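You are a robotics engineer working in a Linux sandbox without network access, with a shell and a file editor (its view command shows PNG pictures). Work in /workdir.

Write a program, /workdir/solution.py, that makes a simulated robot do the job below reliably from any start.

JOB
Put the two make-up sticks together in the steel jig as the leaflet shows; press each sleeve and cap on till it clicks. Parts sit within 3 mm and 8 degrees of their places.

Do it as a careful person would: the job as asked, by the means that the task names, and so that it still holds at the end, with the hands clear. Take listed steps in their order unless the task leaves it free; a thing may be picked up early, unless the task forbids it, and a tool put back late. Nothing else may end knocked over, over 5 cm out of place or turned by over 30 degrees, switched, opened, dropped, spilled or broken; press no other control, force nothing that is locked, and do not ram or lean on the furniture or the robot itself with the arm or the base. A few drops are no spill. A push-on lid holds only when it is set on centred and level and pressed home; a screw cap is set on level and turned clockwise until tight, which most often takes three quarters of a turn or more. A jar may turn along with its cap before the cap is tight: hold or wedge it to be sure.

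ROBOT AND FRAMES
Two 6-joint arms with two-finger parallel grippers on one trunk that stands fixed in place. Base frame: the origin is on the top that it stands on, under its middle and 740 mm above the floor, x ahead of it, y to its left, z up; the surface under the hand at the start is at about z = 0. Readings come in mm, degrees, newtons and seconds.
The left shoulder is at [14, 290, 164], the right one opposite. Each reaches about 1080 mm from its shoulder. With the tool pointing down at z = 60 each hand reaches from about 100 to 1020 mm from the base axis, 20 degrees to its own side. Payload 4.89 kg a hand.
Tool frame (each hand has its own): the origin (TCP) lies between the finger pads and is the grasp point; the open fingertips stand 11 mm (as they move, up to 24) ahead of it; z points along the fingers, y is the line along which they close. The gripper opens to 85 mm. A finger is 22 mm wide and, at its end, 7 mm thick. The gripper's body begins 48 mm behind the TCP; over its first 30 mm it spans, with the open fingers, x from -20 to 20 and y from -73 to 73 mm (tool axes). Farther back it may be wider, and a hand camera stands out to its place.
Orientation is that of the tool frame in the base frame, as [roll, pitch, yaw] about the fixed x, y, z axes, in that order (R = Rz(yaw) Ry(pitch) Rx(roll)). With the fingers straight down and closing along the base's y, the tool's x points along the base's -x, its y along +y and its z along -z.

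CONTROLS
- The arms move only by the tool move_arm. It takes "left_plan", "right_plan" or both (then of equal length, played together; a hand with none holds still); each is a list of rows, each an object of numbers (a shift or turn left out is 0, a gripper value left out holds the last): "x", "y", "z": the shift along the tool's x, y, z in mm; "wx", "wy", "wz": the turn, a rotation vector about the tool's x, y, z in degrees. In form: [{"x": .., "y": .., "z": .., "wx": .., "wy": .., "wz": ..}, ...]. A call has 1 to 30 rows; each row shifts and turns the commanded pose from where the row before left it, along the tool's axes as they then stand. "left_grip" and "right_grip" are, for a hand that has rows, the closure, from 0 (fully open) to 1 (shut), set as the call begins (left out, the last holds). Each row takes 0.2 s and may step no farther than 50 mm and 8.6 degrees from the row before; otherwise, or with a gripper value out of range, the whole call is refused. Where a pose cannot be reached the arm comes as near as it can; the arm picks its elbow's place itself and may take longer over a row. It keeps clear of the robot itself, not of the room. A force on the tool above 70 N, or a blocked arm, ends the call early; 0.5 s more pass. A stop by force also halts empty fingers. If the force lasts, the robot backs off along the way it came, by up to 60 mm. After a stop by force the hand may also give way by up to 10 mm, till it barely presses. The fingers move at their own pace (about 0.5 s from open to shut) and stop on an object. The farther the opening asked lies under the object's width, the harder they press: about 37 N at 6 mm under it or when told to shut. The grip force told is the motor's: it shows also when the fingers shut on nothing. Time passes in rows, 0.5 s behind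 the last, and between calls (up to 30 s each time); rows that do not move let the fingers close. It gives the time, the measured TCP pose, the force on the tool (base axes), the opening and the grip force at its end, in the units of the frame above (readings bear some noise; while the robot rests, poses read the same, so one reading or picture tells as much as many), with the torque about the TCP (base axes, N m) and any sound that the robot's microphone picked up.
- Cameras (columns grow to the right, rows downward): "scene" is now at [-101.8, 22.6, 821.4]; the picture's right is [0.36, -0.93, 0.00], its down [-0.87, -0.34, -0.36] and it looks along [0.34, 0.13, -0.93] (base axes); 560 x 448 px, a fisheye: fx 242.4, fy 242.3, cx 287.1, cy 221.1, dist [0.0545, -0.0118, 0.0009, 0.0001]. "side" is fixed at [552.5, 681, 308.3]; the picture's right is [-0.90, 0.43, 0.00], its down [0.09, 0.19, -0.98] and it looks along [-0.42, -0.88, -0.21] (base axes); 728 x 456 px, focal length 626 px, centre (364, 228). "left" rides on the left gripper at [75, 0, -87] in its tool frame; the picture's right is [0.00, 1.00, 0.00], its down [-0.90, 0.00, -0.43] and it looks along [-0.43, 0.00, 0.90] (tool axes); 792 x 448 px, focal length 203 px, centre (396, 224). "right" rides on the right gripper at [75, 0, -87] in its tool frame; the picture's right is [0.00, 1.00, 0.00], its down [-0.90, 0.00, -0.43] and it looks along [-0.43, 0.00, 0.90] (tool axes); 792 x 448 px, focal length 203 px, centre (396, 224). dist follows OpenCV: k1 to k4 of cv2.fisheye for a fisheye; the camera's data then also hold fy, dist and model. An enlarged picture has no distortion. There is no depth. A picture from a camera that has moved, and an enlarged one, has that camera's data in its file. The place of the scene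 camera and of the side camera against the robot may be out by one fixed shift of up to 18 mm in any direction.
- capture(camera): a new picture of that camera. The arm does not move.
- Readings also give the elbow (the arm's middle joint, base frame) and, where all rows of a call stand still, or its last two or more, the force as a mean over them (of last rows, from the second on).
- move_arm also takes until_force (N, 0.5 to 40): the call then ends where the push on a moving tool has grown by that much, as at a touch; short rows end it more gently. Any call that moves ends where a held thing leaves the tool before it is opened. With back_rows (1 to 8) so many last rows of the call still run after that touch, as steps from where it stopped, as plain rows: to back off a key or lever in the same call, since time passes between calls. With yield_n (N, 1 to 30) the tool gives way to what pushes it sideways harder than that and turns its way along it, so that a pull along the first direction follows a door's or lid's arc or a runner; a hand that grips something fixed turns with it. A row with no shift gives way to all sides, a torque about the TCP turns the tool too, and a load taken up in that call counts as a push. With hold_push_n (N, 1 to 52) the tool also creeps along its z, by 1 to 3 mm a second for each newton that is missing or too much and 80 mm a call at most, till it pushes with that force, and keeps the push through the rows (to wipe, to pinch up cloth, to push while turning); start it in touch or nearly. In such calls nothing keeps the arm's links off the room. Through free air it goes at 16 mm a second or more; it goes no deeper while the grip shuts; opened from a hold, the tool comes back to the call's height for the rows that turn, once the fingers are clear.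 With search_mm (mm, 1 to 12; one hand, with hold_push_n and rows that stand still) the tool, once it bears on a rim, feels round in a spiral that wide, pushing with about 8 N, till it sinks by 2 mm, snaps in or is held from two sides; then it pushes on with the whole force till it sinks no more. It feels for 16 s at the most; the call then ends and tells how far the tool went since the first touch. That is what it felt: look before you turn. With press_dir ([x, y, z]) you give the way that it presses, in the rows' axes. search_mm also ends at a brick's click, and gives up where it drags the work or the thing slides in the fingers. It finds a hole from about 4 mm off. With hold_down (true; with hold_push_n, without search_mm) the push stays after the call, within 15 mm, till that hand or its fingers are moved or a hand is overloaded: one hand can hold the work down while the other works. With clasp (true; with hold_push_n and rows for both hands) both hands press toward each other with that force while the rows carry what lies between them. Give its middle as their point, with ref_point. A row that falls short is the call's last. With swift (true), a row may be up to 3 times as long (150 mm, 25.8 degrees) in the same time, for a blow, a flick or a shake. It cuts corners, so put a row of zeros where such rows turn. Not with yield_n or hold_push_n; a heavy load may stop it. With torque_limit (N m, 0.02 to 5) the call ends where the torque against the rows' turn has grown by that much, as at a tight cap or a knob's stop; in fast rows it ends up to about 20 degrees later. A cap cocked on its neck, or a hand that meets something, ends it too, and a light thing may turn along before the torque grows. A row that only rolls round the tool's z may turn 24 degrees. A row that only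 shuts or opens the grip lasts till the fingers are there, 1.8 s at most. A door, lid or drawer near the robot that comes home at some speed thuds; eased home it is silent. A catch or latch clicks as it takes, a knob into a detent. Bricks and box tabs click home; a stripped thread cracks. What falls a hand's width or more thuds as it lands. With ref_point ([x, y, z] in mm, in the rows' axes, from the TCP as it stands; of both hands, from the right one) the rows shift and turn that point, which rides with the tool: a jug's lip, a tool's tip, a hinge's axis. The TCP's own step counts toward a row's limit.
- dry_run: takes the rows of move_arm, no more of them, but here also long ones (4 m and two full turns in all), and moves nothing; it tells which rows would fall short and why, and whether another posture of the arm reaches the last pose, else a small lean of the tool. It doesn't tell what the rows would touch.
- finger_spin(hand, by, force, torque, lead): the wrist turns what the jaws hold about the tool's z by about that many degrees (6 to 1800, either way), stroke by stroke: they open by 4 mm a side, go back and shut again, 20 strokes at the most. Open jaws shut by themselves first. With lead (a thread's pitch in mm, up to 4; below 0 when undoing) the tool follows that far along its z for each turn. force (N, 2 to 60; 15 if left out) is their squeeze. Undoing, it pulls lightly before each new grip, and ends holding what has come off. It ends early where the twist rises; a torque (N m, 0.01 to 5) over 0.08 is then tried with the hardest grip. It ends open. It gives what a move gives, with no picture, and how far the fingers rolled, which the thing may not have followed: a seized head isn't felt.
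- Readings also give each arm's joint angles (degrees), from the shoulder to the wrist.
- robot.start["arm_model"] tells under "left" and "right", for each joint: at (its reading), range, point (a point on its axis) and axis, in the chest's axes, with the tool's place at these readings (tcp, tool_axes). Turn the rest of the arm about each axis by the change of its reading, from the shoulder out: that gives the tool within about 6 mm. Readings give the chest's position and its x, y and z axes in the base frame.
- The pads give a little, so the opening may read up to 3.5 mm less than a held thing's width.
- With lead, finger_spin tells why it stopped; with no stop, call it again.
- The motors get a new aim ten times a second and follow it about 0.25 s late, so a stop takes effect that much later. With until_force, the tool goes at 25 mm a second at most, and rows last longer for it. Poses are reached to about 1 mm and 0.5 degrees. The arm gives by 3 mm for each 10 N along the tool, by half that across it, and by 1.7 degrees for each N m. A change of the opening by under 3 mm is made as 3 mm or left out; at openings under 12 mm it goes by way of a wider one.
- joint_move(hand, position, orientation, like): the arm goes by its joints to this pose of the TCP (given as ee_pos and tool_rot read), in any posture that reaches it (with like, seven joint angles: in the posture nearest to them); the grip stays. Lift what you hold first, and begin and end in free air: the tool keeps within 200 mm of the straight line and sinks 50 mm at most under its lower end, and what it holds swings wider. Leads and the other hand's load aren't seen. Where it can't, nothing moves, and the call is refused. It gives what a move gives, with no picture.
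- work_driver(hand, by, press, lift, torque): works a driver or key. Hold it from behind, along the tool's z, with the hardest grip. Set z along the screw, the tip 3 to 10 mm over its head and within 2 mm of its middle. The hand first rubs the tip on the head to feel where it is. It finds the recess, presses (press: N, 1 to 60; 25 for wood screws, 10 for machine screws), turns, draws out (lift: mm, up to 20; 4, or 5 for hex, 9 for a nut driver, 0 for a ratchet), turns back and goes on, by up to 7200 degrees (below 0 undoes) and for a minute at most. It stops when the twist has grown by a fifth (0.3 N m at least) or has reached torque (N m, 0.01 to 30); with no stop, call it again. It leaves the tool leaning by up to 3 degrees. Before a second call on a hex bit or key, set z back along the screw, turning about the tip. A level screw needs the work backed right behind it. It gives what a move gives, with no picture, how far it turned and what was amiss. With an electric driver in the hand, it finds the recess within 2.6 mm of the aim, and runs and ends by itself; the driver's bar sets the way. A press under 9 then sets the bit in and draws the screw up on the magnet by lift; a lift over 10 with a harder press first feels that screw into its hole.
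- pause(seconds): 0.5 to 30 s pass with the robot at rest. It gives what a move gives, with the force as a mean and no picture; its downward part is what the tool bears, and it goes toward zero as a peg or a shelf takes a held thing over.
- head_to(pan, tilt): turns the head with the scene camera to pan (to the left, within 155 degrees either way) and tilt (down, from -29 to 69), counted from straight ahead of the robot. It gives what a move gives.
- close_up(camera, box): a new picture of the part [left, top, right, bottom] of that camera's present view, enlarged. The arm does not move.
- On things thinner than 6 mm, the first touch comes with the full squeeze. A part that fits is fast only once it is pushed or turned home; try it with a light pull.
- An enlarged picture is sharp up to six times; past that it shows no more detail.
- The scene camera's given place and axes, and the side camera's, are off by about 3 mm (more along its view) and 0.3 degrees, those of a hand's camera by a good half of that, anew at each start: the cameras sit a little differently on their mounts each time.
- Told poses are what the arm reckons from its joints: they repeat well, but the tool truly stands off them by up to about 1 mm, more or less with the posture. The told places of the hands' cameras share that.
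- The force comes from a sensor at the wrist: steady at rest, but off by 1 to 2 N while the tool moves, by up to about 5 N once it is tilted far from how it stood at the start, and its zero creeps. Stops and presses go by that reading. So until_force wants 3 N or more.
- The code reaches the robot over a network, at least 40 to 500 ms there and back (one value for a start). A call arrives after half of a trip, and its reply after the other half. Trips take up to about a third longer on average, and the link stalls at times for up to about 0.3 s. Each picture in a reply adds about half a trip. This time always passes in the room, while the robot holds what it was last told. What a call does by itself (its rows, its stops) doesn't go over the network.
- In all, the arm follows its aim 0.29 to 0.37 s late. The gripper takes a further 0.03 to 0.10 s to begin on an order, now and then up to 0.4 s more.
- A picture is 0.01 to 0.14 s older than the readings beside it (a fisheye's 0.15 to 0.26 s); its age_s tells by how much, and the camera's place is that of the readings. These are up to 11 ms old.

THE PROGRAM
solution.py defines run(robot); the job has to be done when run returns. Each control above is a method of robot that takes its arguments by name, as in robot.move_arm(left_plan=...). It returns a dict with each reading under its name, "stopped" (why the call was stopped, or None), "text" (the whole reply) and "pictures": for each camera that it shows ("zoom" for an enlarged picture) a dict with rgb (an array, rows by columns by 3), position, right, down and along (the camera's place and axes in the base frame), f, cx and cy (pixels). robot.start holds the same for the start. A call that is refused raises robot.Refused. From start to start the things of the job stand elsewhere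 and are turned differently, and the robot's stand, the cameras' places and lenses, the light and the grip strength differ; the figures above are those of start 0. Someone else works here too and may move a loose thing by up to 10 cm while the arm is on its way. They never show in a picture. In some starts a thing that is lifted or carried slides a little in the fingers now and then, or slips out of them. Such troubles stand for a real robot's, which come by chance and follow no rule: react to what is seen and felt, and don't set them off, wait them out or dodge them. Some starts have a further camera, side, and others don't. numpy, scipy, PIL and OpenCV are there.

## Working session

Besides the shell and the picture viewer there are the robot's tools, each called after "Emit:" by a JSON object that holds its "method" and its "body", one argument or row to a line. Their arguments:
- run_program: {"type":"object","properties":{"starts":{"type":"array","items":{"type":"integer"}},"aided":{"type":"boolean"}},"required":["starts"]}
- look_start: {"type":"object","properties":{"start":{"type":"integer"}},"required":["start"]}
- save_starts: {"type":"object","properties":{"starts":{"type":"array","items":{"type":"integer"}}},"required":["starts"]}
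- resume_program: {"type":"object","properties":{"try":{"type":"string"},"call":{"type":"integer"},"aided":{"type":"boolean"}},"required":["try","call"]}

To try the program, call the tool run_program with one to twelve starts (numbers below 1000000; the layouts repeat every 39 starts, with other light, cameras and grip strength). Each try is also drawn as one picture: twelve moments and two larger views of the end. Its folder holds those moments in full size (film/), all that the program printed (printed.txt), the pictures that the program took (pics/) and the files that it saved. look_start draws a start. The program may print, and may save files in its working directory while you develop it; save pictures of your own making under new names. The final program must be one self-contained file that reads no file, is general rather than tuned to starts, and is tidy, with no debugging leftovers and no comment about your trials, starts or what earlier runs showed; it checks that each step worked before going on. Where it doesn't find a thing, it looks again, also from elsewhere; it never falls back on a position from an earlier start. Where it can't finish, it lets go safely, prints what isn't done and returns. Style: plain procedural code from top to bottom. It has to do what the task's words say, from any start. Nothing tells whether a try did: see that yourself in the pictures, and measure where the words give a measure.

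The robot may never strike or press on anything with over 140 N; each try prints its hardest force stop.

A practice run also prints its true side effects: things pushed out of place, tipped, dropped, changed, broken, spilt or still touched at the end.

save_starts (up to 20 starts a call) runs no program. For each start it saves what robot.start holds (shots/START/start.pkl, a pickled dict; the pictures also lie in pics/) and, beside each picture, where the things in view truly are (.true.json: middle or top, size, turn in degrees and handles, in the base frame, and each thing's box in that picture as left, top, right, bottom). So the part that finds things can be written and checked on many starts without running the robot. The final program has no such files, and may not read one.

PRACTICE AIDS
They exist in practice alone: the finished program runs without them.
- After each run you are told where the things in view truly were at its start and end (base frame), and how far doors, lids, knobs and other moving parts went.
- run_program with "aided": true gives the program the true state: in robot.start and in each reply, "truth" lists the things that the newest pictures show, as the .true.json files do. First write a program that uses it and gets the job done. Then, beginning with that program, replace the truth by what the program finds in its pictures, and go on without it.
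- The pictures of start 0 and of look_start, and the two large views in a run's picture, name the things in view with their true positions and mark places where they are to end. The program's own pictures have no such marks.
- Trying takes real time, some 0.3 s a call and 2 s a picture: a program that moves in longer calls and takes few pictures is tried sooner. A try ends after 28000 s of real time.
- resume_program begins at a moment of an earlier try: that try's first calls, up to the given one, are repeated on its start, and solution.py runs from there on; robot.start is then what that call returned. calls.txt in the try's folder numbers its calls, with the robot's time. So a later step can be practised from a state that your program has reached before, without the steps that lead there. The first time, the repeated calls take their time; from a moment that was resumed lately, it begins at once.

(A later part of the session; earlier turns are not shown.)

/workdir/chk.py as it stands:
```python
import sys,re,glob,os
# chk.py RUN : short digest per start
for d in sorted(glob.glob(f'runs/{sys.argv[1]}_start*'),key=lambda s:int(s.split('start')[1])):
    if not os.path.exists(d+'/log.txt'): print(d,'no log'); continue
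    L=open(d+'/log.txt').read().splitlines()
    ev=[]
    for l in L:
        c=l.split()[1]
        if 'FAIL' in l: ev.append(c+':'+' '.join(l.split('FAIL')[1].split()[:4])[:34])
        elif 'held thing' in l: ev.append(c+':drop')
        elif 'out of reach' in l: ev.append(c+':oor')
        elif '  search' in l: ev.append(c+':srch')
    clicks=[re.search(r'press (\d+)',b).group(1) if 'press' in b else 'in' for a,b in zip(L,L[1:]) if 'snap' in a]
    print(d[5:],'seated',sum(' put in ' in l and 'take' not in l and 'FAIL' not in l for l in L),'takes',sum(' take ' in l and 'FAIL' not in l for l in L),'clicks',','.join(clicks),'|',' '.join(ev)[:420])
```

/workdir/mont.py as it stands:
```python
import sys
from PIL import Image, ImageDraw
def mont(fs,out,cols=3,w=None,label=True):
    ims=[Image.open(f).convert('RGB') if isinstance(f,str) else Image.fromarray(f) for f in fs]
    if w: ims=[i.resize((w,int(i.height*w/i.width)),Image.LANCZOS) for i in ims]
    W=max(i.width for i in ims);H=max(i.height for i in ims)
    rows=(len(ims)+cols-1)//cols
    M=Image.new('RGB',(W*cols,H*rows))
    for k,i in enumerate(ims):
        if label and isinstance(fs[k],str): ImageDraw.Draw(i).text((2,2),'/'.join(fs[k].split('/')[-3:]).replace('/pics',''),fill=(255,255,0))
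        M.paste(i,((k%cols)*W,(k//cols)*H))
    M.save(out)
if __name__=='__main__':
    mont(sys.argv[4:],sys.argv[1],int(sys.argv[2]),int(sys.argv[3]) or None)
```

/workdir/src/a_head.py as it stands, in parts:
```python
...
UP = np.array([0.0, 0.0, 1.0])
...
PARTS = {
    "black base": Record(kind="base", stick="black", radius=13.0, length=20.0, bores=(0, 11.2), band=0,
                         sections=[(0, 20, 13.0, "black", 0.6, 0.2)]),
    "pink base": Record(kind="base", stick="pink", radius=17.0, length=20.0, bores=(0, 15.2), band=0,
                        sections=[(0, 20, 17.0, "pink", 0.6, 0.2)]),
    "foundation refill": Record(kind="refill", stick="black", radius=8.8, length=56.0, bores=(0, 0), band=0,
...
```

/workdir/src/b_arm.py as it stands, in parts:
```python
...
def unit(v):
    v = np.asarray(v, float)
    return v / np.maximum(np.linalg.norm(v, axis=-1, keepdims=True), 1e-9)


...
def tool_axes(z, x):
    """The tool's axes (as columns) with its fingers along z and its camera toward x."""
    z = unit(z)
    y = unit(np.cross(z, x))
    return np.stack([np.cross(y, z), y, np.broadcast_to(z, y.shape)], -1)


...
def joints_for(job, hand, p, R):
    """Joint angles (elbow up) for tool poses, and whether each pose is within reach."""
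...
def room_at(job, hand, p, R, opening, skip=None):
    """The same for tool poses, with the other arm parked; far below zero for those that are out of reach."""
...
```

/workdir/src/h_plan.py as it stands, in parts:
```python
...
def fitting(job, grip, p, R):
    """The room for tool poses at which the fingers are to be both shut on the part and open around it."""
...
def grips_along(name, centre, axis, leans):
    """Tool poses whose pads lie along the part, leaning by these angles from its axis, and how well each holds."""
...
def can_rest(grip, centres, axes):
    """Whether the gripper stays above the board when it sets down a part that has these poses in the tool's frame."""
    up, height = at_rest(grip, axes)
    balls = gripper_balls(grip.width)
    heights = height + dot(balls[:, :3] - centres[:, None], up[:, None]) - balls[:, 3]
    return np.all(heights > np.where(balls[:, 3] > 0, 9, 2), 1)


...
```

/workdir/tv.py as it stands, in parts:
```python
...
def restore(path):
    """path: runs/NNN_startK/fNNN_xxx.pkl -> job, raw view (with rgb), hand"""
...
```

```bash
cd /workdir && python3 chk.py 018; cat lg.sh; grep -n "slim" runs/018_start26/log.txt | cut -c1-220 | head -30
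```

```text
018_start15 seated 8 takes 14 clicks 22,32,22,32 | c97:not there blush refill c188:drop c215:srch c285:srch c292:drop c337:srch c391:srch
018_start16 seated 8 takes 14 clicks 22,22,22,32 | c224:srch
018_start17 seated 8 takes 14 clicks 32,in,in,32 | c34:srch c141:take blush refill 21.10 c213:srch c246:srch c289:srch c340:srch
018_start20 seated 8 takes 15 clicks 22,22,22,32 | c119:not there blush refill c164:drop c253:srch
018_start21 seated 8 takes 29 clicks 22,in,22,32 | c60:srch c86:still holding foundation refill c224:still holding foundation refill c324:still holding foundation refill c365:still holding foundation refill c552:srch c596:srch
018_start23 seated 8 takes 12 clicks 32,22,22,22 | c78:srch c173:srch c209:srch
018_start26 seated 4 takes 8 clicks  | c34:srch c60:srch c129:drop c195:drop
018_start30 seated 8 takes 13 clicks 32,22,32,22 | c52:srch c78:srch c337:srch
018_start36 seated 8 takes 15 clicks 22,32,32,22 | c243:srch c250:drop c340:take pink cap 27.60
018_start38 seated 8 takes 12 clicks 22,22,32,22 | c53:srch c175:srch c297:srch
#!/bin/bash
# lg.sh RUN_startK [from_call [to_call]]
grep -v ' pic ' runs/$1/log.txt | sed 's/stopped in row [0-9]* ([a-z]* hand)://; s/ the force on the to[a-z ]* \[\]/ touch/; s/np.float64//g' | awk -v a=${2:-0} -v b=${3:-9999} '{c=substr($2,2)+0; if (c>=a && c<=b) print}' | grep -v '! *touch$' | cut -c1-${W:-190}
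6:  16.6 c11  survey {'black base': ([181.0, 155.0, 18.0], 0), 'black cap': ([298.0, 169.0, 21.0], 90), 'foundation refill': ([320.0, 263.0, 9.0], 90), 'slim sleeve': ([180.0, 204.0, 19.0], 90), 'wide sleeve': ([311.0, 4
60: 262.1 c133 survey {'black cap': ([297.0, 169.0, 21.0], 90), 'slim sleeve': ([179.0, 203.0, 19.0], 90), 'wide sleeve': ([310.0, 48.0, 25.0], 0), 'pink cap': ([329.0, -369.0, 17.0], 90), 'blush refill': ([394.0, -224.0
72: 329.2 c166 pic f028_a_slim_sleeve
73: 329.2 c166 pic f029_b_slim_sleeve
74: 329.2 c166 close slim sleeve wide sl 0.79 slim sl 1.73 [177.8 205.2  21.5] 90 ([178.0, 205.0, 19.0], 90)
75: 335.6 c169 take slim sleeve stand left short 0.11 spare 16 w 21.60 z [-0.77 -0.39 -0.5 ] x [-0.45 -0.23  0.87]
77: 351.4 c174 set down slim sleeve at [210.37 153.24  29.5 ] off [-0.27  0.7  -2.67]
80: 367.6 c188 pic f031_a_slim_sleeve
81: 367.6 c188 pic f032_b_slim_sleeve
82: 367.6 c188 close slim sleeve wide sl 0.63 slim sl 1.49 [209.4 152.6  29.7] 0 ([211.0, 154.0, 30.0], 180)
83: 374.0 c191 take slim sleeve put in left short 0.89 spare 16 w 21.60 z [ 0.  0. -1.] x [-0. -1.  0.]
85: 380.4 c195 RETRY slim sleeve
90: 404.2 c205 pic f035_a_slim_sleeve
91: 404.2 c205 pic f036_b_slim_sleeve
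92: 404.2 c205 close slim sleeve wide sl 1.88 slim sl 0.96 ([-206.0, 37.0, -729.0], 90)
93: 418.2 c212 pic f037_a_slim_sleeve
94: 418.2 c212 pic f038_b_slim_sleeve
95: 418.2 c212 close slim sleeve wide sl 1.77 slim sl 0.96 ([-206.0, 37.0, -729.0], 90)
96: 431.2 c219 pic f039_a_slim_sleeve
97: 431.2 c219 pic f040_b_slim_sleeve
98: 431.2 c219 close slim sleeve wide sl 1.86 slim sl 0.87 ([-206.0, 37.0, -729.0], 90)
99: 444.0 c226 pic f041_a_slim_sleeve
100: 444.0 c226 pic f042_b_slim_sleeve
101: 444.0 c226 close slim sleeve wide sl 1.60 slim sl 0.93 ([-206.0, 37.0, -729.0], 90)
102: 457.3 c233 pic f043_a_slim_sleeve
103: 457.3 c233 pic f044_b_slim_sleeve
104: 457.3 c233 close slim sleeve ([-206.0, 37.0, -729.0], 90)
105: 464.6 c239 pic f045_a_slim_sleeve
106: 464.6 c239 pic f046_b_slim_sleeve
107: 464.6 c239 close slim sleeve ([-206.0, 37.0, -729.0], 90)
```

```bash
cd /workdir && W=200 ./lg.sh 018_start26 160 215; sed -n 185,200p runs/018_start26/calls.txt | cut -c1-300; echo; W=170 ./lg.sh 018_start21 60 400 | grep -v survey | head -90
```

```text
 329.2 c166 close slim sleeve wide sl 0.79 slim sl 1.73 [177.8 205.2  21.5] 90 ([178.0, 205.0, 19.0], 90)
 335.6 c169 take slim sleeve stand left short 0.11 spare 16 w 21.60 z [-0.77 -0.39 -0.5 ] x [-0.45 -0.23  0.87]
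 351.4 c174 set down slim sleeve at [210.37 153.24  29.5 ] off [-0.27  0.7  -2.67]
 360.3 c182 stack ['foundation refill'] left 1.27 [-1.68 -0.64] [([286.0, -22.0, 55.0], 0)]
 367.6 c188 close slim sleeve wide sl 0.63 slim sl 1.49 [209.4 152.6  29.7] 0 ([211.0, 154.0, 30.0], 180)
 374.0 c191 take slim sleeve put in left short 0.89 spare 16 w 21.60 z [ 0.  0. -1.] x [-0. -1.  0.]
 380.4 c195   !  the held thing left the tool []
 380.4 c195 RETRY slim sleeve
 385.4 c197   ! None ['heard: thud, thud']
 385.4 c199 survey {'black cap': ([297.0, 169.0, 21.0], 90), 'wide sleeve': ([309.0, 47.0, 26.0], 0), 'pink cap': ([328.0, -370.0, 17.0], 90)}
 404.2 c205 close slim sleeve wide sl 1.88 slim sl 0.96 ([-206.0, 37.0, -729.0], 90)
 418.2 c212 close slim sleeve wide sl 1.77 slim sl 0.96 ([-206.0, 37.0, -729.0], 90)
185 364.3 s close_up
186 365.9 s move_arm
187 366.1 s close_up
188 367.6 s move_arm
189 370.0 s move_arm
190 371.0 s move_arm
191 374.0 s move_arm
192 375.8 s move_arm
193 376.8 s move_arm
194 378.8 s move_arm
195 380.4 s move_arm
196 381.4 s move_arm
197 385.4 s move_arm
198 385.6 s close_up
199 386.0 s close_up
200 396.9 s move_arm

 119.4 c60    !  it sank and bears again, or  []
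 119.4 c60    search [-0.09  0.32 -1.16]
 119.4 c60  put in pink base
 143.3 c72  close foundation refill foundat 1.22 [141.3 325.3   7. ] 91 ([140.0, 324.0, 9.0], 90)
 152.4 c80  close foundation refill foundat 1.25 [141.6 325.3   7.2] 91 ([140.0, 324.0, 9.0], 90)
 158.3 c83  take foundation refill lay right short 1.13 spare 16 w 17.60 z [-0.26  0.01 -0.97] x [ 0.97 -0.02 -0.26]
 164.7 c86  RETRY foundation refill
 164.7 c86  FAIL still holding foundation refill
 219.6 c104 close foundation refill foundat 1.22 [142.2 327.    7.4] 91 ([140.0, 325.0, 9.0], 90)
 225.1 c107 take foundation refill lay right short 0.57 spare 16 w 17.60 z [-0.5   0.   -0.87] x [ 0.87 -0.   -0.5 ]
 239.8 c113 set down foundation refill at [212.55 262.32  16.8 ] off [-0.2  -0.08  7.35]
 253.0 c123 close foundation refill foundat 1.47 [212.5 262.1  16. ] 88 ([212.0, 264.0, 17.0], 90)
 258.6 c126 take foundation refill lay right short 1.42 spare 16 w 17.60 z [-0.12 -0.23 -0.97] x [-0.46 -0.85  0.26]
 267.4 c131 set down foundation refill at [212.55 262.32  16.8 ] off [-0.08 -0.1  -0.32]
 279.1 c141 close foundation refill foundat 1.59 [213.7 262.5  15.9] 88 ([213.0, 264.0, 17.0], 90)
 284.8 c144 take foundation refill lay right short 0.60 spare 16 w 17.60 z [-0.13 -0.23 -0.97] x [-0.47 -0.84  0.26]
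 293.3 c149 set down foundation refill at [212.55 262.32  16.8 ] off [0.18 0.23 0.08]
 304.9 c159 close foundation refill foundat 1.57 [213.2 262.6  16.7] 87 ([213.0, 265.0, 17.0], 90)
 310.6 c162 take foundation refill lay right short 1.53 spare 16 w 17.60 z [-0.13 -0.23 -0.97] x [-0.47 -0.84  0.26]
 319.1 c167 set down foundation refill at [212.55 262.32  16.8 ] off [ 0.58  0.42 -0.08]
 323.4 c170 RETRY foundation refill
 361.8 c182 close foundation refill foundat 1.60 [214.1 261.8  16.9] 88 ([214.0, 264.0, 17.0], 90)
 367.5 c185 take foundation refill lay right short 1.18 spare 16 w 17.60 z [-0.13 -0.22 -0.97] x [-0.48 -0.84  0.26]
 376.7 c190 set down foundation refill at [212.55 262.32  16.8 ] off [-0.36 -0.18 -0.14]
 388.2 c200 close foundation refill foundat 1.55 [213.4 262.3  15.9] 87 ([213.0, 264.0, 17.0], 90)
 394.1 c203 take foundation refill lay right short 0.59 spare 16 w 17.60 z [-0.13 -0.22 -0.97] x [-0.48 -0.84  0.26]
 403.2 c208 set down foundation refill at [212.55 262.32  16.8 ] off [0.01 0.8  0.26]
 414.9 c218 close foundation refill foundat 1.54 [213.9 263.1  16.6] 87 ([213.0, 265.0, 17.0], 90)
 420.4 c221 take foundation refill lay right short 0.96 spare 16 w 17.60 z [-0.13 -0.23 -0.97] x [-0.48 -0.84  0.26]
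 424.2 c224 RETRY foundation refill
 424.2 c224 FAIL still holding foundation refill
 471.0 c241 close foundation refill foundat 1.57 [214.6 262.   17.3] 87 ([214.0, 264.0, 17.0], 90)
 476.8 c244 take foundation refill lay right short 1.03 spare 16 w 17.60 z [-0.13 -0.23 -0.97] x [-0.48 -0.84  0.26]
 485.9 c249 set down foundation refill at [212.55 262.32  16.8 ] off [0.04 0.57 0.11]
 497.3 c259 close foundation refill foundat 1.59 [213.4 262.5  16.9] 88 ([213.0, 265.0, 17.0], 90)
 503.1 c262 take foundation refill lay right short 0.59 spare 16 w 17.60 z [-0.13 -0.23 -0.97] x [-0.47 -0.84  0.26]
 512.6 c267 set down foundation refill at [212.55 262.32  16.8 ] off [-0.4   0.77 -0.15]
 524.2 c277 close foundation refill foundat 1.61 [213.6 262.9  16.3] 87 ([213.0, 265.0, 17.0], 90)
 529.9 c280 take foundation refill lay right short 0.70 spare 16 w 17.60 z [-0.13 -0.23 -0.97] x [-0.47 -0.84  0.26]
 538.4 c285 set down foundation refill at [212.55 262.32  16.8 ] off [-0.    0.06  0.09]
 549.8 c295 close foundation refill foundat 1.52 [213.8 262.1  15.9] 88 ([213.0, 264.0, 17.0], 90)
 555.4 c298 take foundation refill lay right short 0.36 spare 16 w 17.60 z [-0.13 -0.23 -0.97] x [-0.47 -0.84  0.26]
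 564.1 c303 set down foundation refill at [212.55 262.32  16.8 ] off [-0.16  0.54 -0.42]
 568.3 c306 RETRY foundation refill
 603.5 c318 close foundation refill foundat 1.35 [213.8 263.4  14.8] 88 ([213.0, 265.0, 17.0], 90)
 609.4 c321 take foundation refill lay right short 1.11 spare 16 w 17.60 z [-0.13 -0.23 -0.97] x [-0.47 -0.84  0.26]
 613.2 c324 RETRY foundation refill
 613.2 c324 FAIL still holding foundation refill
 658.7 c341 close foundation refill foundat 1.46 [213.2 262.1  15.7] 88 ([213.0, 264.0, 17.0], 90)
 664.5 c344 take foundation refill lay right short 0.46 spare 16 w 17.60 z [-0.12 -0.23 -0.97] x [-0.46 -0.85  0.26]
 673.2 c349 set down foundation refill at [212.55 262.32  16.8 ] off [-0.78 -0.1  -0.11]
 684.6 c359 close foundation refill foundat 1.48 [212.5 262.4  16.6] 88 ([212.0, 265.0, 17.0], 90)
 690.4 c362 take foundation refill lay right short 1.61 spare 16 w 17.60 z [-0.13 -0.23 -0.97] x [-0.47 -0.84  0.26]
 694.2 c365 RETRY foundation refill
 694.2 c365 FAIL still holding foundation refill
 741.9 c382 close foundation refill foundat 1.59 [213.4 262.4  15.9] 88 ([213.0, 265.0, 17.0], 90)
 747.7 c385 take foundation refill lay right short 0.89 spare 16 w 17.60 z [-0.12 -0.23 -0.97] x [-0.46 -0.85  0.26]
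 756.4 c390 set down foundation refill at [212.29 172.32  16.8 ] off [-0.29 -0.38  0.19]
 768.3 c400 close foundation refill foundat 1.42 [213.1 171.5  15.9] 88 ([211.0, 174.0, 17.0], 90)
```

View /workdir/runs/018_start26/film.png

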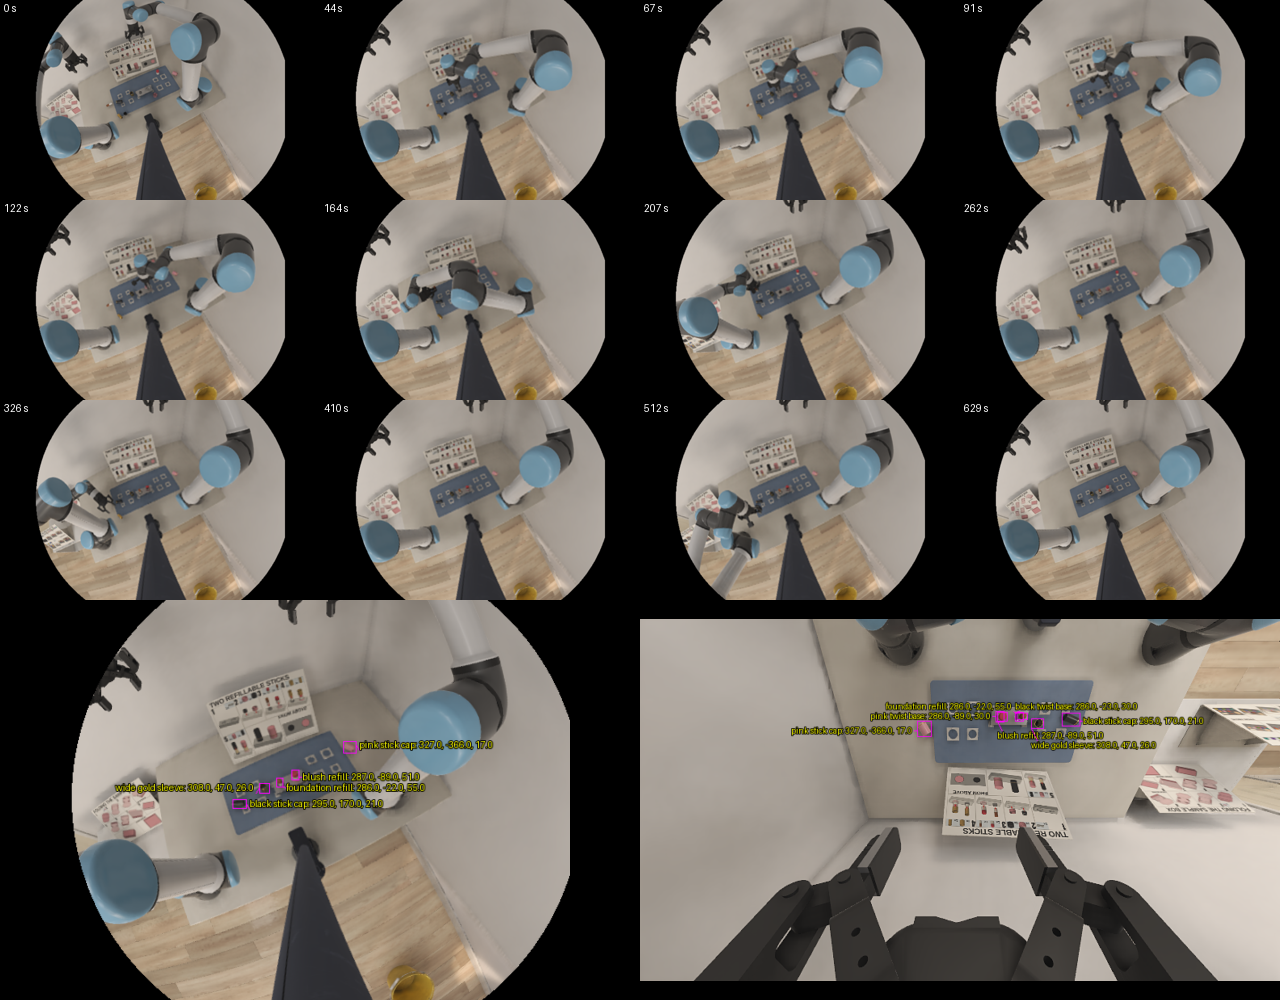

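```bash
cd /workdir && cat t13.py tv.py; grep -n "pic" runs/018_start21/log.txt | sed -n 8,30p; sed -n 84,92p runs/018_start21/calls.txt; W=170 ./lg.sh 018_start21 400 470 | grep -v survey
```

```text
from tv import *
import sys
def diag(path,name):
    job,v,hand=restore(path); c,a=job.poses[name]; part=PARTS[name]
    print(path[5:],name,c.round(),a.round(2),'board',on_board(job,c).round(), job.board.round())
    for purpose,leans in (("stand",[30,45,60,70]),("lay",[60,75,90,105,120,135,150]),("lay","ends")):
        for hand in HANDS:
          for ax in ([a,-a] if part.kind=='sleeve' else [a]):
            w,(p,R,m)=(part.length,grips_by_the_ends(name,c,ax)) if leans=='ends' else (2*part.radius,grips_along(name,c,ax,leans))
            g=Record(name=name,purpose=purpose,hand=hand,width=w,spare=9)
            cs,axs=((c-p)[:,None]@R)[:,0],ax@R
            cr=can_rest(g,cs,axs); reach=joints_for(job,hand,p,R)[1]; room=fitting(job,g,p,R); ok=np.flatnonzero(cr&(room>0))
            cw=[i for i in ok if clear_way(job,g,p[i],R[i])]
            rs=[rest_for(job,Record(**vars(g),p=p[i],R=R[i],centre=cs[i],axis=axs[i])) is not None for i in cw[::max(1,len(cw)//8)]]
            print('  ',purpose,str(leans)[:5],hand,'n',len(p),'rest',cr.sum(),'reach',(cr&reach).sum(),'room',len(ok),'way',len(cw),'spot',sum(rs),'/',len(rs))
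if __name__=='__main__':
    for a,b in zip(sys.argv[1::2],sys.argv[2::2]): diag(glob.glob('runs/'+a+'*.pkl')[0],b)
from solution import *
import dv,glob,json,time
from mont import mont
def shortname(n):
    for k in PARTS:
        a,b=k.split()
        if a in n and b in n: return k
def draw(img,view,name,c,a,col=(0,255,0)):
    part=PARTS[name]; u,v=square_to(a); t=np.linspace(0,2*np.pi,40)[:,None]
    for low,high,r,*_ in part.sections:
        for h,cc in ((low,col),(high,(255,255,0) if high==part.length else col)):
            P=project(view,c+a*(h-part.length/2)+r*(np.cos(t)*u+np.sin(t)*v))
            cv2.polylines(img,[np.round(P*16).astype('i4')],False,cc,1,cv2.LINE_AA,4)
def dataset(d):
    L=json.load(open(d+'/log.json')); T={shortname(k) or k:t for k,t in L['T'].items()}
    B={h:board_in(dv.load(glob.glob(d+f'/pics/00[1-9]_{h}.png')[0])) for h in HANDS}
    job=Record(board=np.array(T['blue work board']['centre'][:2],float),board_axes=np.eye(2),poses={},shoulder={h:np.array([60.,420*s,164]) for h,s in HANDS.items()})
    return L['log'],T,B,job,sorted(glob.glob(d+'/pics/*zoom.png'))
import pickle
def restore(path):
    """path: runs/NNN_startK/fNNN_xxx.pkl -> job, raw view (with rgb), hand"""
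    import os
    st,v=pickle.load(open(path,'rb')); d=os.path.dirname(path)
    job=Record(**st); job.misses=0; job.held=None; job.dbg=[]; job.dice=np.random.default_rng(0); job.heard=[]
    best=None
    for f in glob.glob(d+'/pics/*zoom.json'):
        j=json.load(open(f)); e=np.linalg.norm(np.array(j['position'])-v['position'])+abs(j['cx']-v['cx'])+abs(j['f']-v['f'])+0.01*abs(int(os.path.basename(f)[:3])-job.ncall)
        if best is None or e<best[0]: best=(e,f)
    v['rgb']=dv.load(best[1][:-5]+'.png')['rgb']
    hand=min(HANDS,key=lambda h:np.linalg.norm(np.array(job.now[h+'_ee_pos'])-v['position']))
    return job,v,hand
import solution
solution.dbg=lambda job,*a:print('   ',*a)
solution.dbg_save=lambda job,tag,view,img:SHOTS.append(img)
SHOTS=[]
def offline(path):
    job,v,hand=restore(path)
    v=on_hand(job,hand,v)
    solution.close_view=lambda *a:dict(v)
    return job,v,hand
13:  63.9 c31  pic f008_held_black_base
18:  83.7 c42  pic f009_jig
20:  95.2 c49  pic f010_a_pink_base
21:  95.2 c49  pic f011_b_pink_base
24: 111.0 c57  pic f012_held_pink_base
31: 143.3 c72  pic f013_a_foundation_refill
32: 143.3 c72  pic f014_b_foundation_refill
34: 152.4 c80  pic f015_a_foundation_refill
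35: 152.4 c80  pic f016_b_foundation_refill
41: 189.4 c96  pic f017_survey
42: 189.4 c96  pic f018_survey
44: 219.6 c104 pic f019_a_foundation_refill
45: 219.6 c104 pic f020_b_foundation_refill
50: 253.0 c123 pic f021_a_foundation_refill
51: 253.0 c123 pic f022_b_foundation_refill
56: 279.1 c141 pic f023_a_foundation_refill
57: 279.1 c141 pic f024_b_foundation_refill
62: 304.9 c159 pic f025_a_foundation_refill
63: 304.9 c159 pic f026_b_foundation_refill
69: 332.6 c174 pic f027_survey
70: 332.6 c174 pic f028_survey
72: 361.8 c182 pic f029_a_foundation_refill
73: 361.8 c182 pic f030_b_foundation_refill
84 159.5 s move_arm
85 160.5 s move_arm
86 164.7 s move_arm
87 166.2 s move_arm
88 173.0 s move_arm
89 174.8 s move_arm
90 176.0 s move_arm
91 178.0 s move_arm
92 179.2 s move_arm
 768.3 c400 close foundation refill foundat 1.42 [213.1 171.5  15.9] 88 ([211.0, 174.0, 17.0], 90)
 774.0 c403 take foundation refill stand right short 0.36 spare 16 w 17.60 z [ 0.   -0.71 -0.71] x [ 0.   -0.71  0.71]
 789.7 c408 set down foundation refill at [212.21 142.32  36.  ] off [ 0.6  -0.22 -1.9 ]
 800.0 c416 stack ['black base'] right 1.35 [ 1.61 -3.76] [([286.0, 128.0, 30.0], 0)]
 807.9 c423 close foundation refill foundat 1.31 [213.  140.2  34.5] 3 ([212.0, 142.0, 36.0], 0)
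 813.8 c426 take foundation refill put in right short 0.70 spare 16 w 17.60 z [ 0.  0. -1.] x [-0.5  -0.87  0.  ]
 820.5 c431 held foundation refill 1.08 shift [ 0.13 -1.5   0.  ] true ([-1.0, 0.3, 12.9], 0) grip [ 0.22 -0.   12.7 ]
 828.2 c434   down [-0.14  0.54 -0.1 ] rim at 13.00
 828.2 c434 put in foundation refill
 839.9 c441 stack ['pink base'] right 1.43 [-1.87  0.05] [([286.0, 62.0, 30.0], 0)]
 851.0 c448 close blush refill blush r 1.68 [ 406.7 -183.1   32.5] 0 ([406.0, -181.0, 32.0], 0)
 857.0 c451 take blush refill put in right short 0.61 spare 16 w 25.00 z [ 0.  0. -1.] x [-0.5  -0.87  0.  ]
 866.5 c456 held blush refill 1.69 shift [ 0.41 -1.83  0.  ] true ([-2.0, -0.8, 16.9], 1) grip [-0.07  0.   16.66]
 874.6 c459   down [0.22 0.09 0.14] rim at 13.00
 874.6 c459 put in blush refill
 894.0 c469 close slim sleeve wide sl 0.68 slim sl 1.61 [425.8 189.   17.4] 88 ([426.0, 187.0, 19.0], 90)
```

```bash
cd /workdir && python3 t13.py 018_start21/f024 "foundation refill" 018_start21/f016 "foundation refill" 018_start21/f027 "foundation refill"; python3 mont.py /tmp/m.png 2 700 runs/018_start21/f023*.jpg runs/018_start21/f027*.jpg runs/018_start21/f015*.jpg runs/018_start21/f028*.jpg
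```

```text
018_start21/f024_b_foundation_refill.pkl foundation refill [213. 262.  17.] [ 0.5   0.87 -0.  ] board [-105.  165.] [317.  97.]
   stand [30,  left n 1002 rest 429 reach 212 room 0 way 0 spot 0 / 0
   stand [30,  right n 1002 rest 429 reach 152 room 2 way 0 spot 0 / 0
   lay [60,  left n 1668 rest 684 reach 318 room 22 way 22 spot 11 / 11
   lay [60,  right n 1668 rest 684 reach 526 room 42 way 42 spot 9 / 9
   lay ends left n 162 rest 162 reach 54 room 29 way 27 spot 9 / 9
   lay ends right n 162 rest 162 reach 162 room 49 way 43 spot 9 / 9
018_start21/f016_b_foundation_refill.pkl foundation refill [144. 325.   9.] [-1.    0.02 -0.  ] board [-174.  228.] [317.  97.]
   stand [30,  left n 1002 rest 429 reach 13 room 0 way 0 spot 0 / 0
   stand [30,  right n 1002 rest 429 reach 391 room 0 way 0 spot 0 / 0
   lay [60,  left n 1668 rest 684 reach 172 room 0 way 0 spot 0 / 0
   lay [60,  right n 1668 rest 684 reach 532 room 7 way 4 spot 4 / 4
   lay ends left n 162 rest 162 reach 36 room 0 way 0 spot 0 / 0
   lay ends right n 162 rest 162 reach 126 room 0 way 0 spot 0 / 0
018_start21/f027_survey.pkl foundation refill [214. 265.  17.] [ 0.5   0.87 -0.  ] board [-104.  167.] [317.  97.]
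   stand [30,  left n 1002 rest 429 reach 212 room 0 way 0 spot 0 / 0
   stand [30,  right n 1002 rest 429 reach 148 room 2 way 0 spot 0 / 0
   lay [60,  left n 1668 rest 684 reach 318 room 22 way 22 spot 11 / 11
   lay [60,  right n 1668 rest 684 reach 526 room 42 way 42 spot 9 / 9
   lay ends left n 162 rest 162 reach 54 room 27 way 27 spot 9 / 9
   lay ends right n 162 rest 162 reach 162 room 47 way 41 spot 9 / 9
```

View /tmp/m.png

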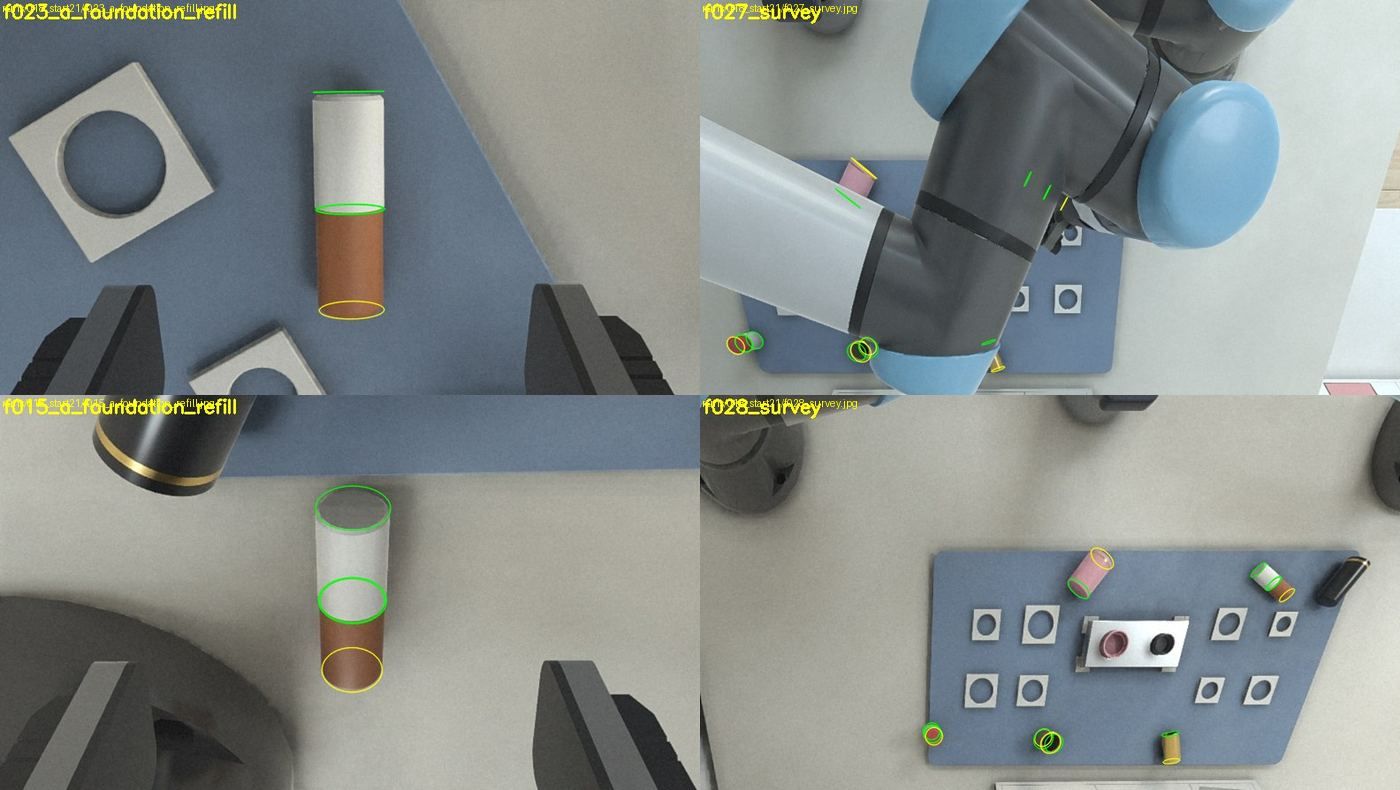

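```bash
cd /workdir && cat > /tmp/a.py <<'E'
from tv import *
job,v,hand=restore(glob.glob('runs/018_start21/f024*.pkl')[0])
name="foundation refill"; c,a=job.poses[name]; part=PARTS[name]
print({k:(v[0].round(),v[1].round(1)) for k,v in job.poses.items()})
nz=unit(-a-UP); nR=tool_axes(nz,UP)
print(room_at(job,'right',c-27*nz,nR,33.6,name), np.degrees(joints_for(job,'right',c-27*nz,nR)[0]))
p,R,m=grips_along(name,c,a,[30,45,60,70])
g=Record(name=name,purpose='stand',hand='right',width=17.6,spare=9)
cs,axs=((c-p)[:,None]@R)[:,0],a@R
cr=can_rest(g,cs,axs); room=fitting(job,g,p,R)
for i in np.flatnonzero(cr&(room>-5)): print(R[i][:,2],R[i][:,1],cs[i],room[i], np.degrees(joints_for(job,'right',p[i],R[i])[0]))
E
cp /tmp/a.py t14.py; python3 t14.py | head -40
```

```text
{'black base': (array([287., 130.,  30.]), array([0., 0., 1.])), 'pink base': (array([287.,  64.,  30.]), array([0., 0., 1.])), 'black cap': (array([214., 353.,  21.]), array([ 0.9, -0.5,  0. ])), 'slim sleeve': (array([427., 188.,  21.]), array([-0.9, -0.4,  0.1])), 'wide sleeve': (array([416.,  -4.,  25.]), array([0., 0., 1.])), 'pink cap': (array([206.,  18.,  27.]), array([-0.8,  0.6, -0.1])), 'blush refill': (array([ 406., -179.,   32.]), array([0., 0., 1.])), 'foundation refill': (array([213., 262.,  17.]), array([ 0.5,  0.9, -0. ]))}
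[16.1] [64.97 74.54 15.39 45.05 86.48  3.52]
[-0.35 -0.61 -0.71] [-0.87  0.5   0.  ] [-10.38  -0.    15.3 ] 15.901381445751461 [65.07 68.86 27.08 51.05 86.42  3.59]
[-0.35 -0.61 -0.71] [-0.87  0.5   0.  ] [-10.38   0.    12.8 ] -1.2294755480627906 [65.08 68.41 28.24 51.76 86.41  3.59]
[-0.35 -0.61 -0.71] [-0.87  0.5   0.  ] [-10.38  -0.    10.3 ] -2.9972425010291452 [65.09 67.99 29.35 52.45 86.41  3.6 ]
[-0.35 -0.61 -0.71] [-0.87  0.5   0.  ] [-7.24 -0.   18.44] 16.26191909166109 [65.04 70.21 24.36 49.67 86.44  3.57]
[-0.35 -0.61 -0.71] [-0.87  0.5   0.  ] [-7.24 -0.   15.94] -1.2294755480627657 [65.05 69.7  25.63 50.45 86.43  3.58]
[-0.35 -0.61 -0.71] [-0.87  0.5   0.  ] [-7.24 -0.   13.44] -2.9972425010289996 [65.06 69.23 26.85 51.19 86.42  3.58]
[-0.35 -0.61 -0.71] [-0.87  0.5   0.  ] [-4.1   0.   19.08] -1.2294755480628758 [65.02 71.13 22.74 48.98 86.45  3.56]
[-0.35 -0.61 -0.71] [-0.87  0.5   0.  ] [-4.1  -0.   16.58] -2.997242501029117 [65.03 70.59 24.1  49.8  86.44  3.56]
[-0.51 -0.52 -0.68] [-0.84  0.48  0.26] [-10.38  -0.    15.3 ] -4.485335577425644 [61.78 66.48 32.65 53.39 78.18 -9.47]
[-0.51 -0.52 -0.68] [-0.84  0.48  0.26] [-7.24 -0.   18.44] -4.485335577425442 [61.77 67.61 30.39 52.25 78.19 -9.48]
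[-0.2  -0.7  -0.68] [ 0.84 -0.48  0.26] [10.38  0.   15.3 ] -4.485335577425335 [  68.29   74.67   15.88   43.8    94.54 -163.5 ]
[-0.2  -0.7  -0.68] [ 0.84 -0.48  0.26] [ 7.24  0.   18.44] -4.485335577425364 [  68.25   77.19   10.71   41.16   94.57 -163.53]
[-0.06 -0.55 -0.84] [ 0.84 -0.48  0.26] [12.71 -0.   18.34] -2.0641264735480327 [  69.61   57.14   47.67   72.44   97.9  -164.05]
[-0.06 -0.55 -0.84] [ 0.84 -0.48  0.26] [12.71 -0.   15.84] -4.15541723289245 [  69.59   57.     48.27   72.89   97.92 -164.07]
[-0.06 -0.55 -0.84] [ 0.84 -0.48  0.26] [ 8.87  0.   20.56] -2.0641264735477804 [  69.56   57.9    46.2    71.73   97.93 -164.09]
[-0.06 -0.55 -0.84] [ 0.84 -0.48  0.26] [ 8.87  0.   18.06] -4.155417232892599 [  69.54   57.75   46.81   72.19   97.94 -164.11]
[-0.06 -0.55 -0.84] [ 0.84 -0.48  0.26] [ 5.02 -0.   20.28] -4.1554172328924786 [  69.49   58.52   45.31   71.46   97.97 -164.15]
[-0.2  -0.7  -0.68] [-0.84  0.48 -0.26] [-10.38   0.    15.3 ] -4.485335577425332 [68.29 74.67 15.88 43.8  94.54 16.5 ]
[-0.2  -0.7  -0.68] [-0.84  0.48 -0.26] [-7.24 -0.   18.44] -4.485335577425591 [68.25 77.19 10.71 41.16 94.57 16.47]
```

```bash
cd /workdir && for d in runs/018_start*; do grep -v ' pic \|  !' $d/log.txt | grep -B2 '  search' | grep -v '^--' | sed 's/np.float64//g' | cut -c8-150 | paste - - - | awk -v d=${d#runs/018_} '{print d, $0}' | sed 's/  */ /g; s/grip \[[^]]*\]//; s/\t/ /g' | cut -c1-210; done
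```

```text
start15 c211 held slim sleeve 1.32 shift [-0.44 -0.5 -0. ] true ([3.4, 0.3, 16.6], 0)  c214 down [-0.14 -0.29 4.34] rim at 48.00 c215 search [-2.64 0.51 1.24]
start15 c282 held wide sleeve 1.61 shift [ 1.85 -0.41 0. ] true ([2.9, -0.2, 20.3], 179)  c284 down [-0.03 0.87 37.39] rim at 40.00 c285 search [-1.83 0.57 1.49]
start15 c333 held black cap 1.23 shift [ 1.09 -0.11 0. ] true ([2.5, -0.2, 17.0], 1)  c336 down [ 0.08 -0.04 37.93] rim at 43.00 c337 search [ 0.38 -1.84 1.43]
start15 c387 held pink cap 1.55 shift [ 0.36 -0.88 0. ] true ([2.8, 0.1, 20.5], 1)  c390 down [ 0.01 -0.09 29.01] rim at 35.00 c391 search [-2.59 0.81 1.61]
start16 c220 held wide sleeve 1.60 shift [ 0.73 0.68 -0. ] true ([1.5, -0.3, 20.4], 1)  c223 down [0.5 0.22 5.03] rim at 40.00 c224 search [-2.6 1.22 1.53]
start17 c31 held black base 1.14 shift [-0.33 -0.86 -0. ] true ([0.0, 1.0, 25.9], 0)  c33 down [ 0.06 -0.11 8.64] rim at 8.00 c34 search [ 0.36 -0.11 0.04]
start17 c209 held slim sleeve 1.32 shift [-0.04 0.85 0. ] true ([1.6, 0.7, 16.9], 180)  c212 down [0.44 0.08 4.71] rim at 48.00 c213 search [-2.06 0.88 1.31]
start17 c243 held wide sleeve 1.69 shift [-1.26 -0.83 -0. ] true ([0.0, -0.9, 20.4], 0)  c245 down [ 0.45 -0.69 37.58] rim at 40.00 c246 search [ 0.15 -1.19 0.08]
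start17 c285 held black cap 1.22 shift [-1.81 -0.25 0. ] true ([1.8, 0.8, 16.4], 0)  c288 down [ 0.12 1.02 38.11] rim at 43.00 c289 search [-0.58 1.12 0.01]
start17 c336 held pink cap 1.61 shift [-0.91 -0.42 -0. ] true ([1.9, -0.2, 18.5], 1)  c339 down [ 0.56 -0.2 30.32] rim at 35.00 c340 search [ 0.86 -1.2 1.52]
start20 c249 held slim sleeve 1.31 shift [-0.48 0.94 0. ] true ([-0.1, 0.3, 16.9], 0)  c252 down [-0.29 -0.82 5.05] rim at 48.00 c253 search [-2.59 0.18 1.55]
start21 c57 held pink base 1.52 shift [0.69 1.37 0. ] true ([0.3, 0.3, 24.2], 1)  c59 down [ 0.41 -0.98 7.34] rim at 8.00 c60 search [-0.09 0.32 -1.16]
start21 c549 held wide sleeve 1.65 shift [0.96 1.2 0. ] true ([-0.8, -0.4, 21.0], 0)  c551 down [ 0.38 -0.26 37.72] rim at 40.00 c552 search [-0.72 -0.16 -0.88]
start21 c592 held black cap 1.02 shift [ 0.62 -1.48 -0. ] true ([-1.7, 1.0, 15.3], 0)  c595 down [ 0.19 0.56 37.48] rim at 43.00 c596 search [ 0.29 -1.84 1.28]
start23 c75 held pink base 1.51 shift [ 0.26 -0.88 -0. ] true ([-0.1, 0.1, 24.7], 0)  c77 down [-0.17 0.46 6.6 ] rim at 8.00 c78 search [ 0.93 -1.04 -0.3 ]
start23 c169 held slim sleeve 1.17 shift [0.16 0.53 0. ] true ([0.4, -0.0, 17.0], 180)  c172 down [0.63 0.34 4.75] rim at 48.00 c173 search [-2.37 -1.16 1.25]
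start23 c205 held wide sleeve 1.51 shift [ 1.03 -0.13 0. ] true ([-0.4, 0.2, 20.2], 1)  c208 down [-0.26 0.35 4.72] rim at 40.00 c209 search [1.14 2.75 1.12]
start26 c31 held black base 1.08 shift [-0.25 -1.15 0. ] true ([2.4, 0.1, 24.9], 1)  c33 down [-0.09 -0.24 3.61] rim at 8.00 c34 search [-0.39 0.06 -0.49]
start26 c57 held pink base 1.49 shift [-0.15 -1.12 -0. ] true ([0.7, 0.6, 24.5], 0)  c59 down [0.13 0.16 6.2 ] rim at 8.00 c60 search [ 0.53 -1.04 -1.9 ]
start30 c49 held black base 1.10 shift [ 0.89 -1.94 -0. ] true ([0.6, 0.2, 24.5], 0)  c51 down [-0.17 0.35 7.13] rim at 8.00 c52 search [-0.67 -0.85 -0.67]
start30 c75 held pink base 1.51 shift [ 1.56 -1.31 -0. ] true ([0.1, 0.6, 23.1], 0)  c77 down [0.17 1.04 6.33] rim at 8.00 c78 search [ 0.77 0.74 -0.77]
start30 c334 held pink cap 1.42 shift [ 0.08 -2.34 -0. ] true ([-0.1, 0.4, 19.8], 1)  c336 down [ 0.15 0.13 30.01] rim at 35.00 c337 search [1.15 0.13 1.21]
start36 c240 held wide sleeve 1.66 shift [ 0.8 -0.96 -0. ] true ([-1.5, -0.5, 20.6], 0)  c242 down [ 0.21 -0.11 37.73] rim at 40.00 c243 search [-1.29 2.59 1.53]
start38 c50 held black base 1.08 shift [ 0.38 -0.06 -0. ] true ([0.6, -0.0, 25.1], 0)  c52 down [ 0.42 -0.15 6.78] rim at 8.00 c53 search [ 0.32 -0.05 -0.72]
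start38 c171 held slim sleeve 1.29 shift [-0.63 0.36 0. ] true ([0.4, 0.6, 17.7], 0)  c174 down [0.11 0.25 5.1 ] rim at 48.00 c175 search [-2.79 1.15 1.2 ]
start38 c293 held wide sleeve 1.57 shift [-0.54 -0.11 -0. ] true ([-0.3, 0.6, 20.5], 1)  c296 down [0.7 0.23 4.32] rim at 40.00 c297 search [-0.3 -3.67 1.62]
```

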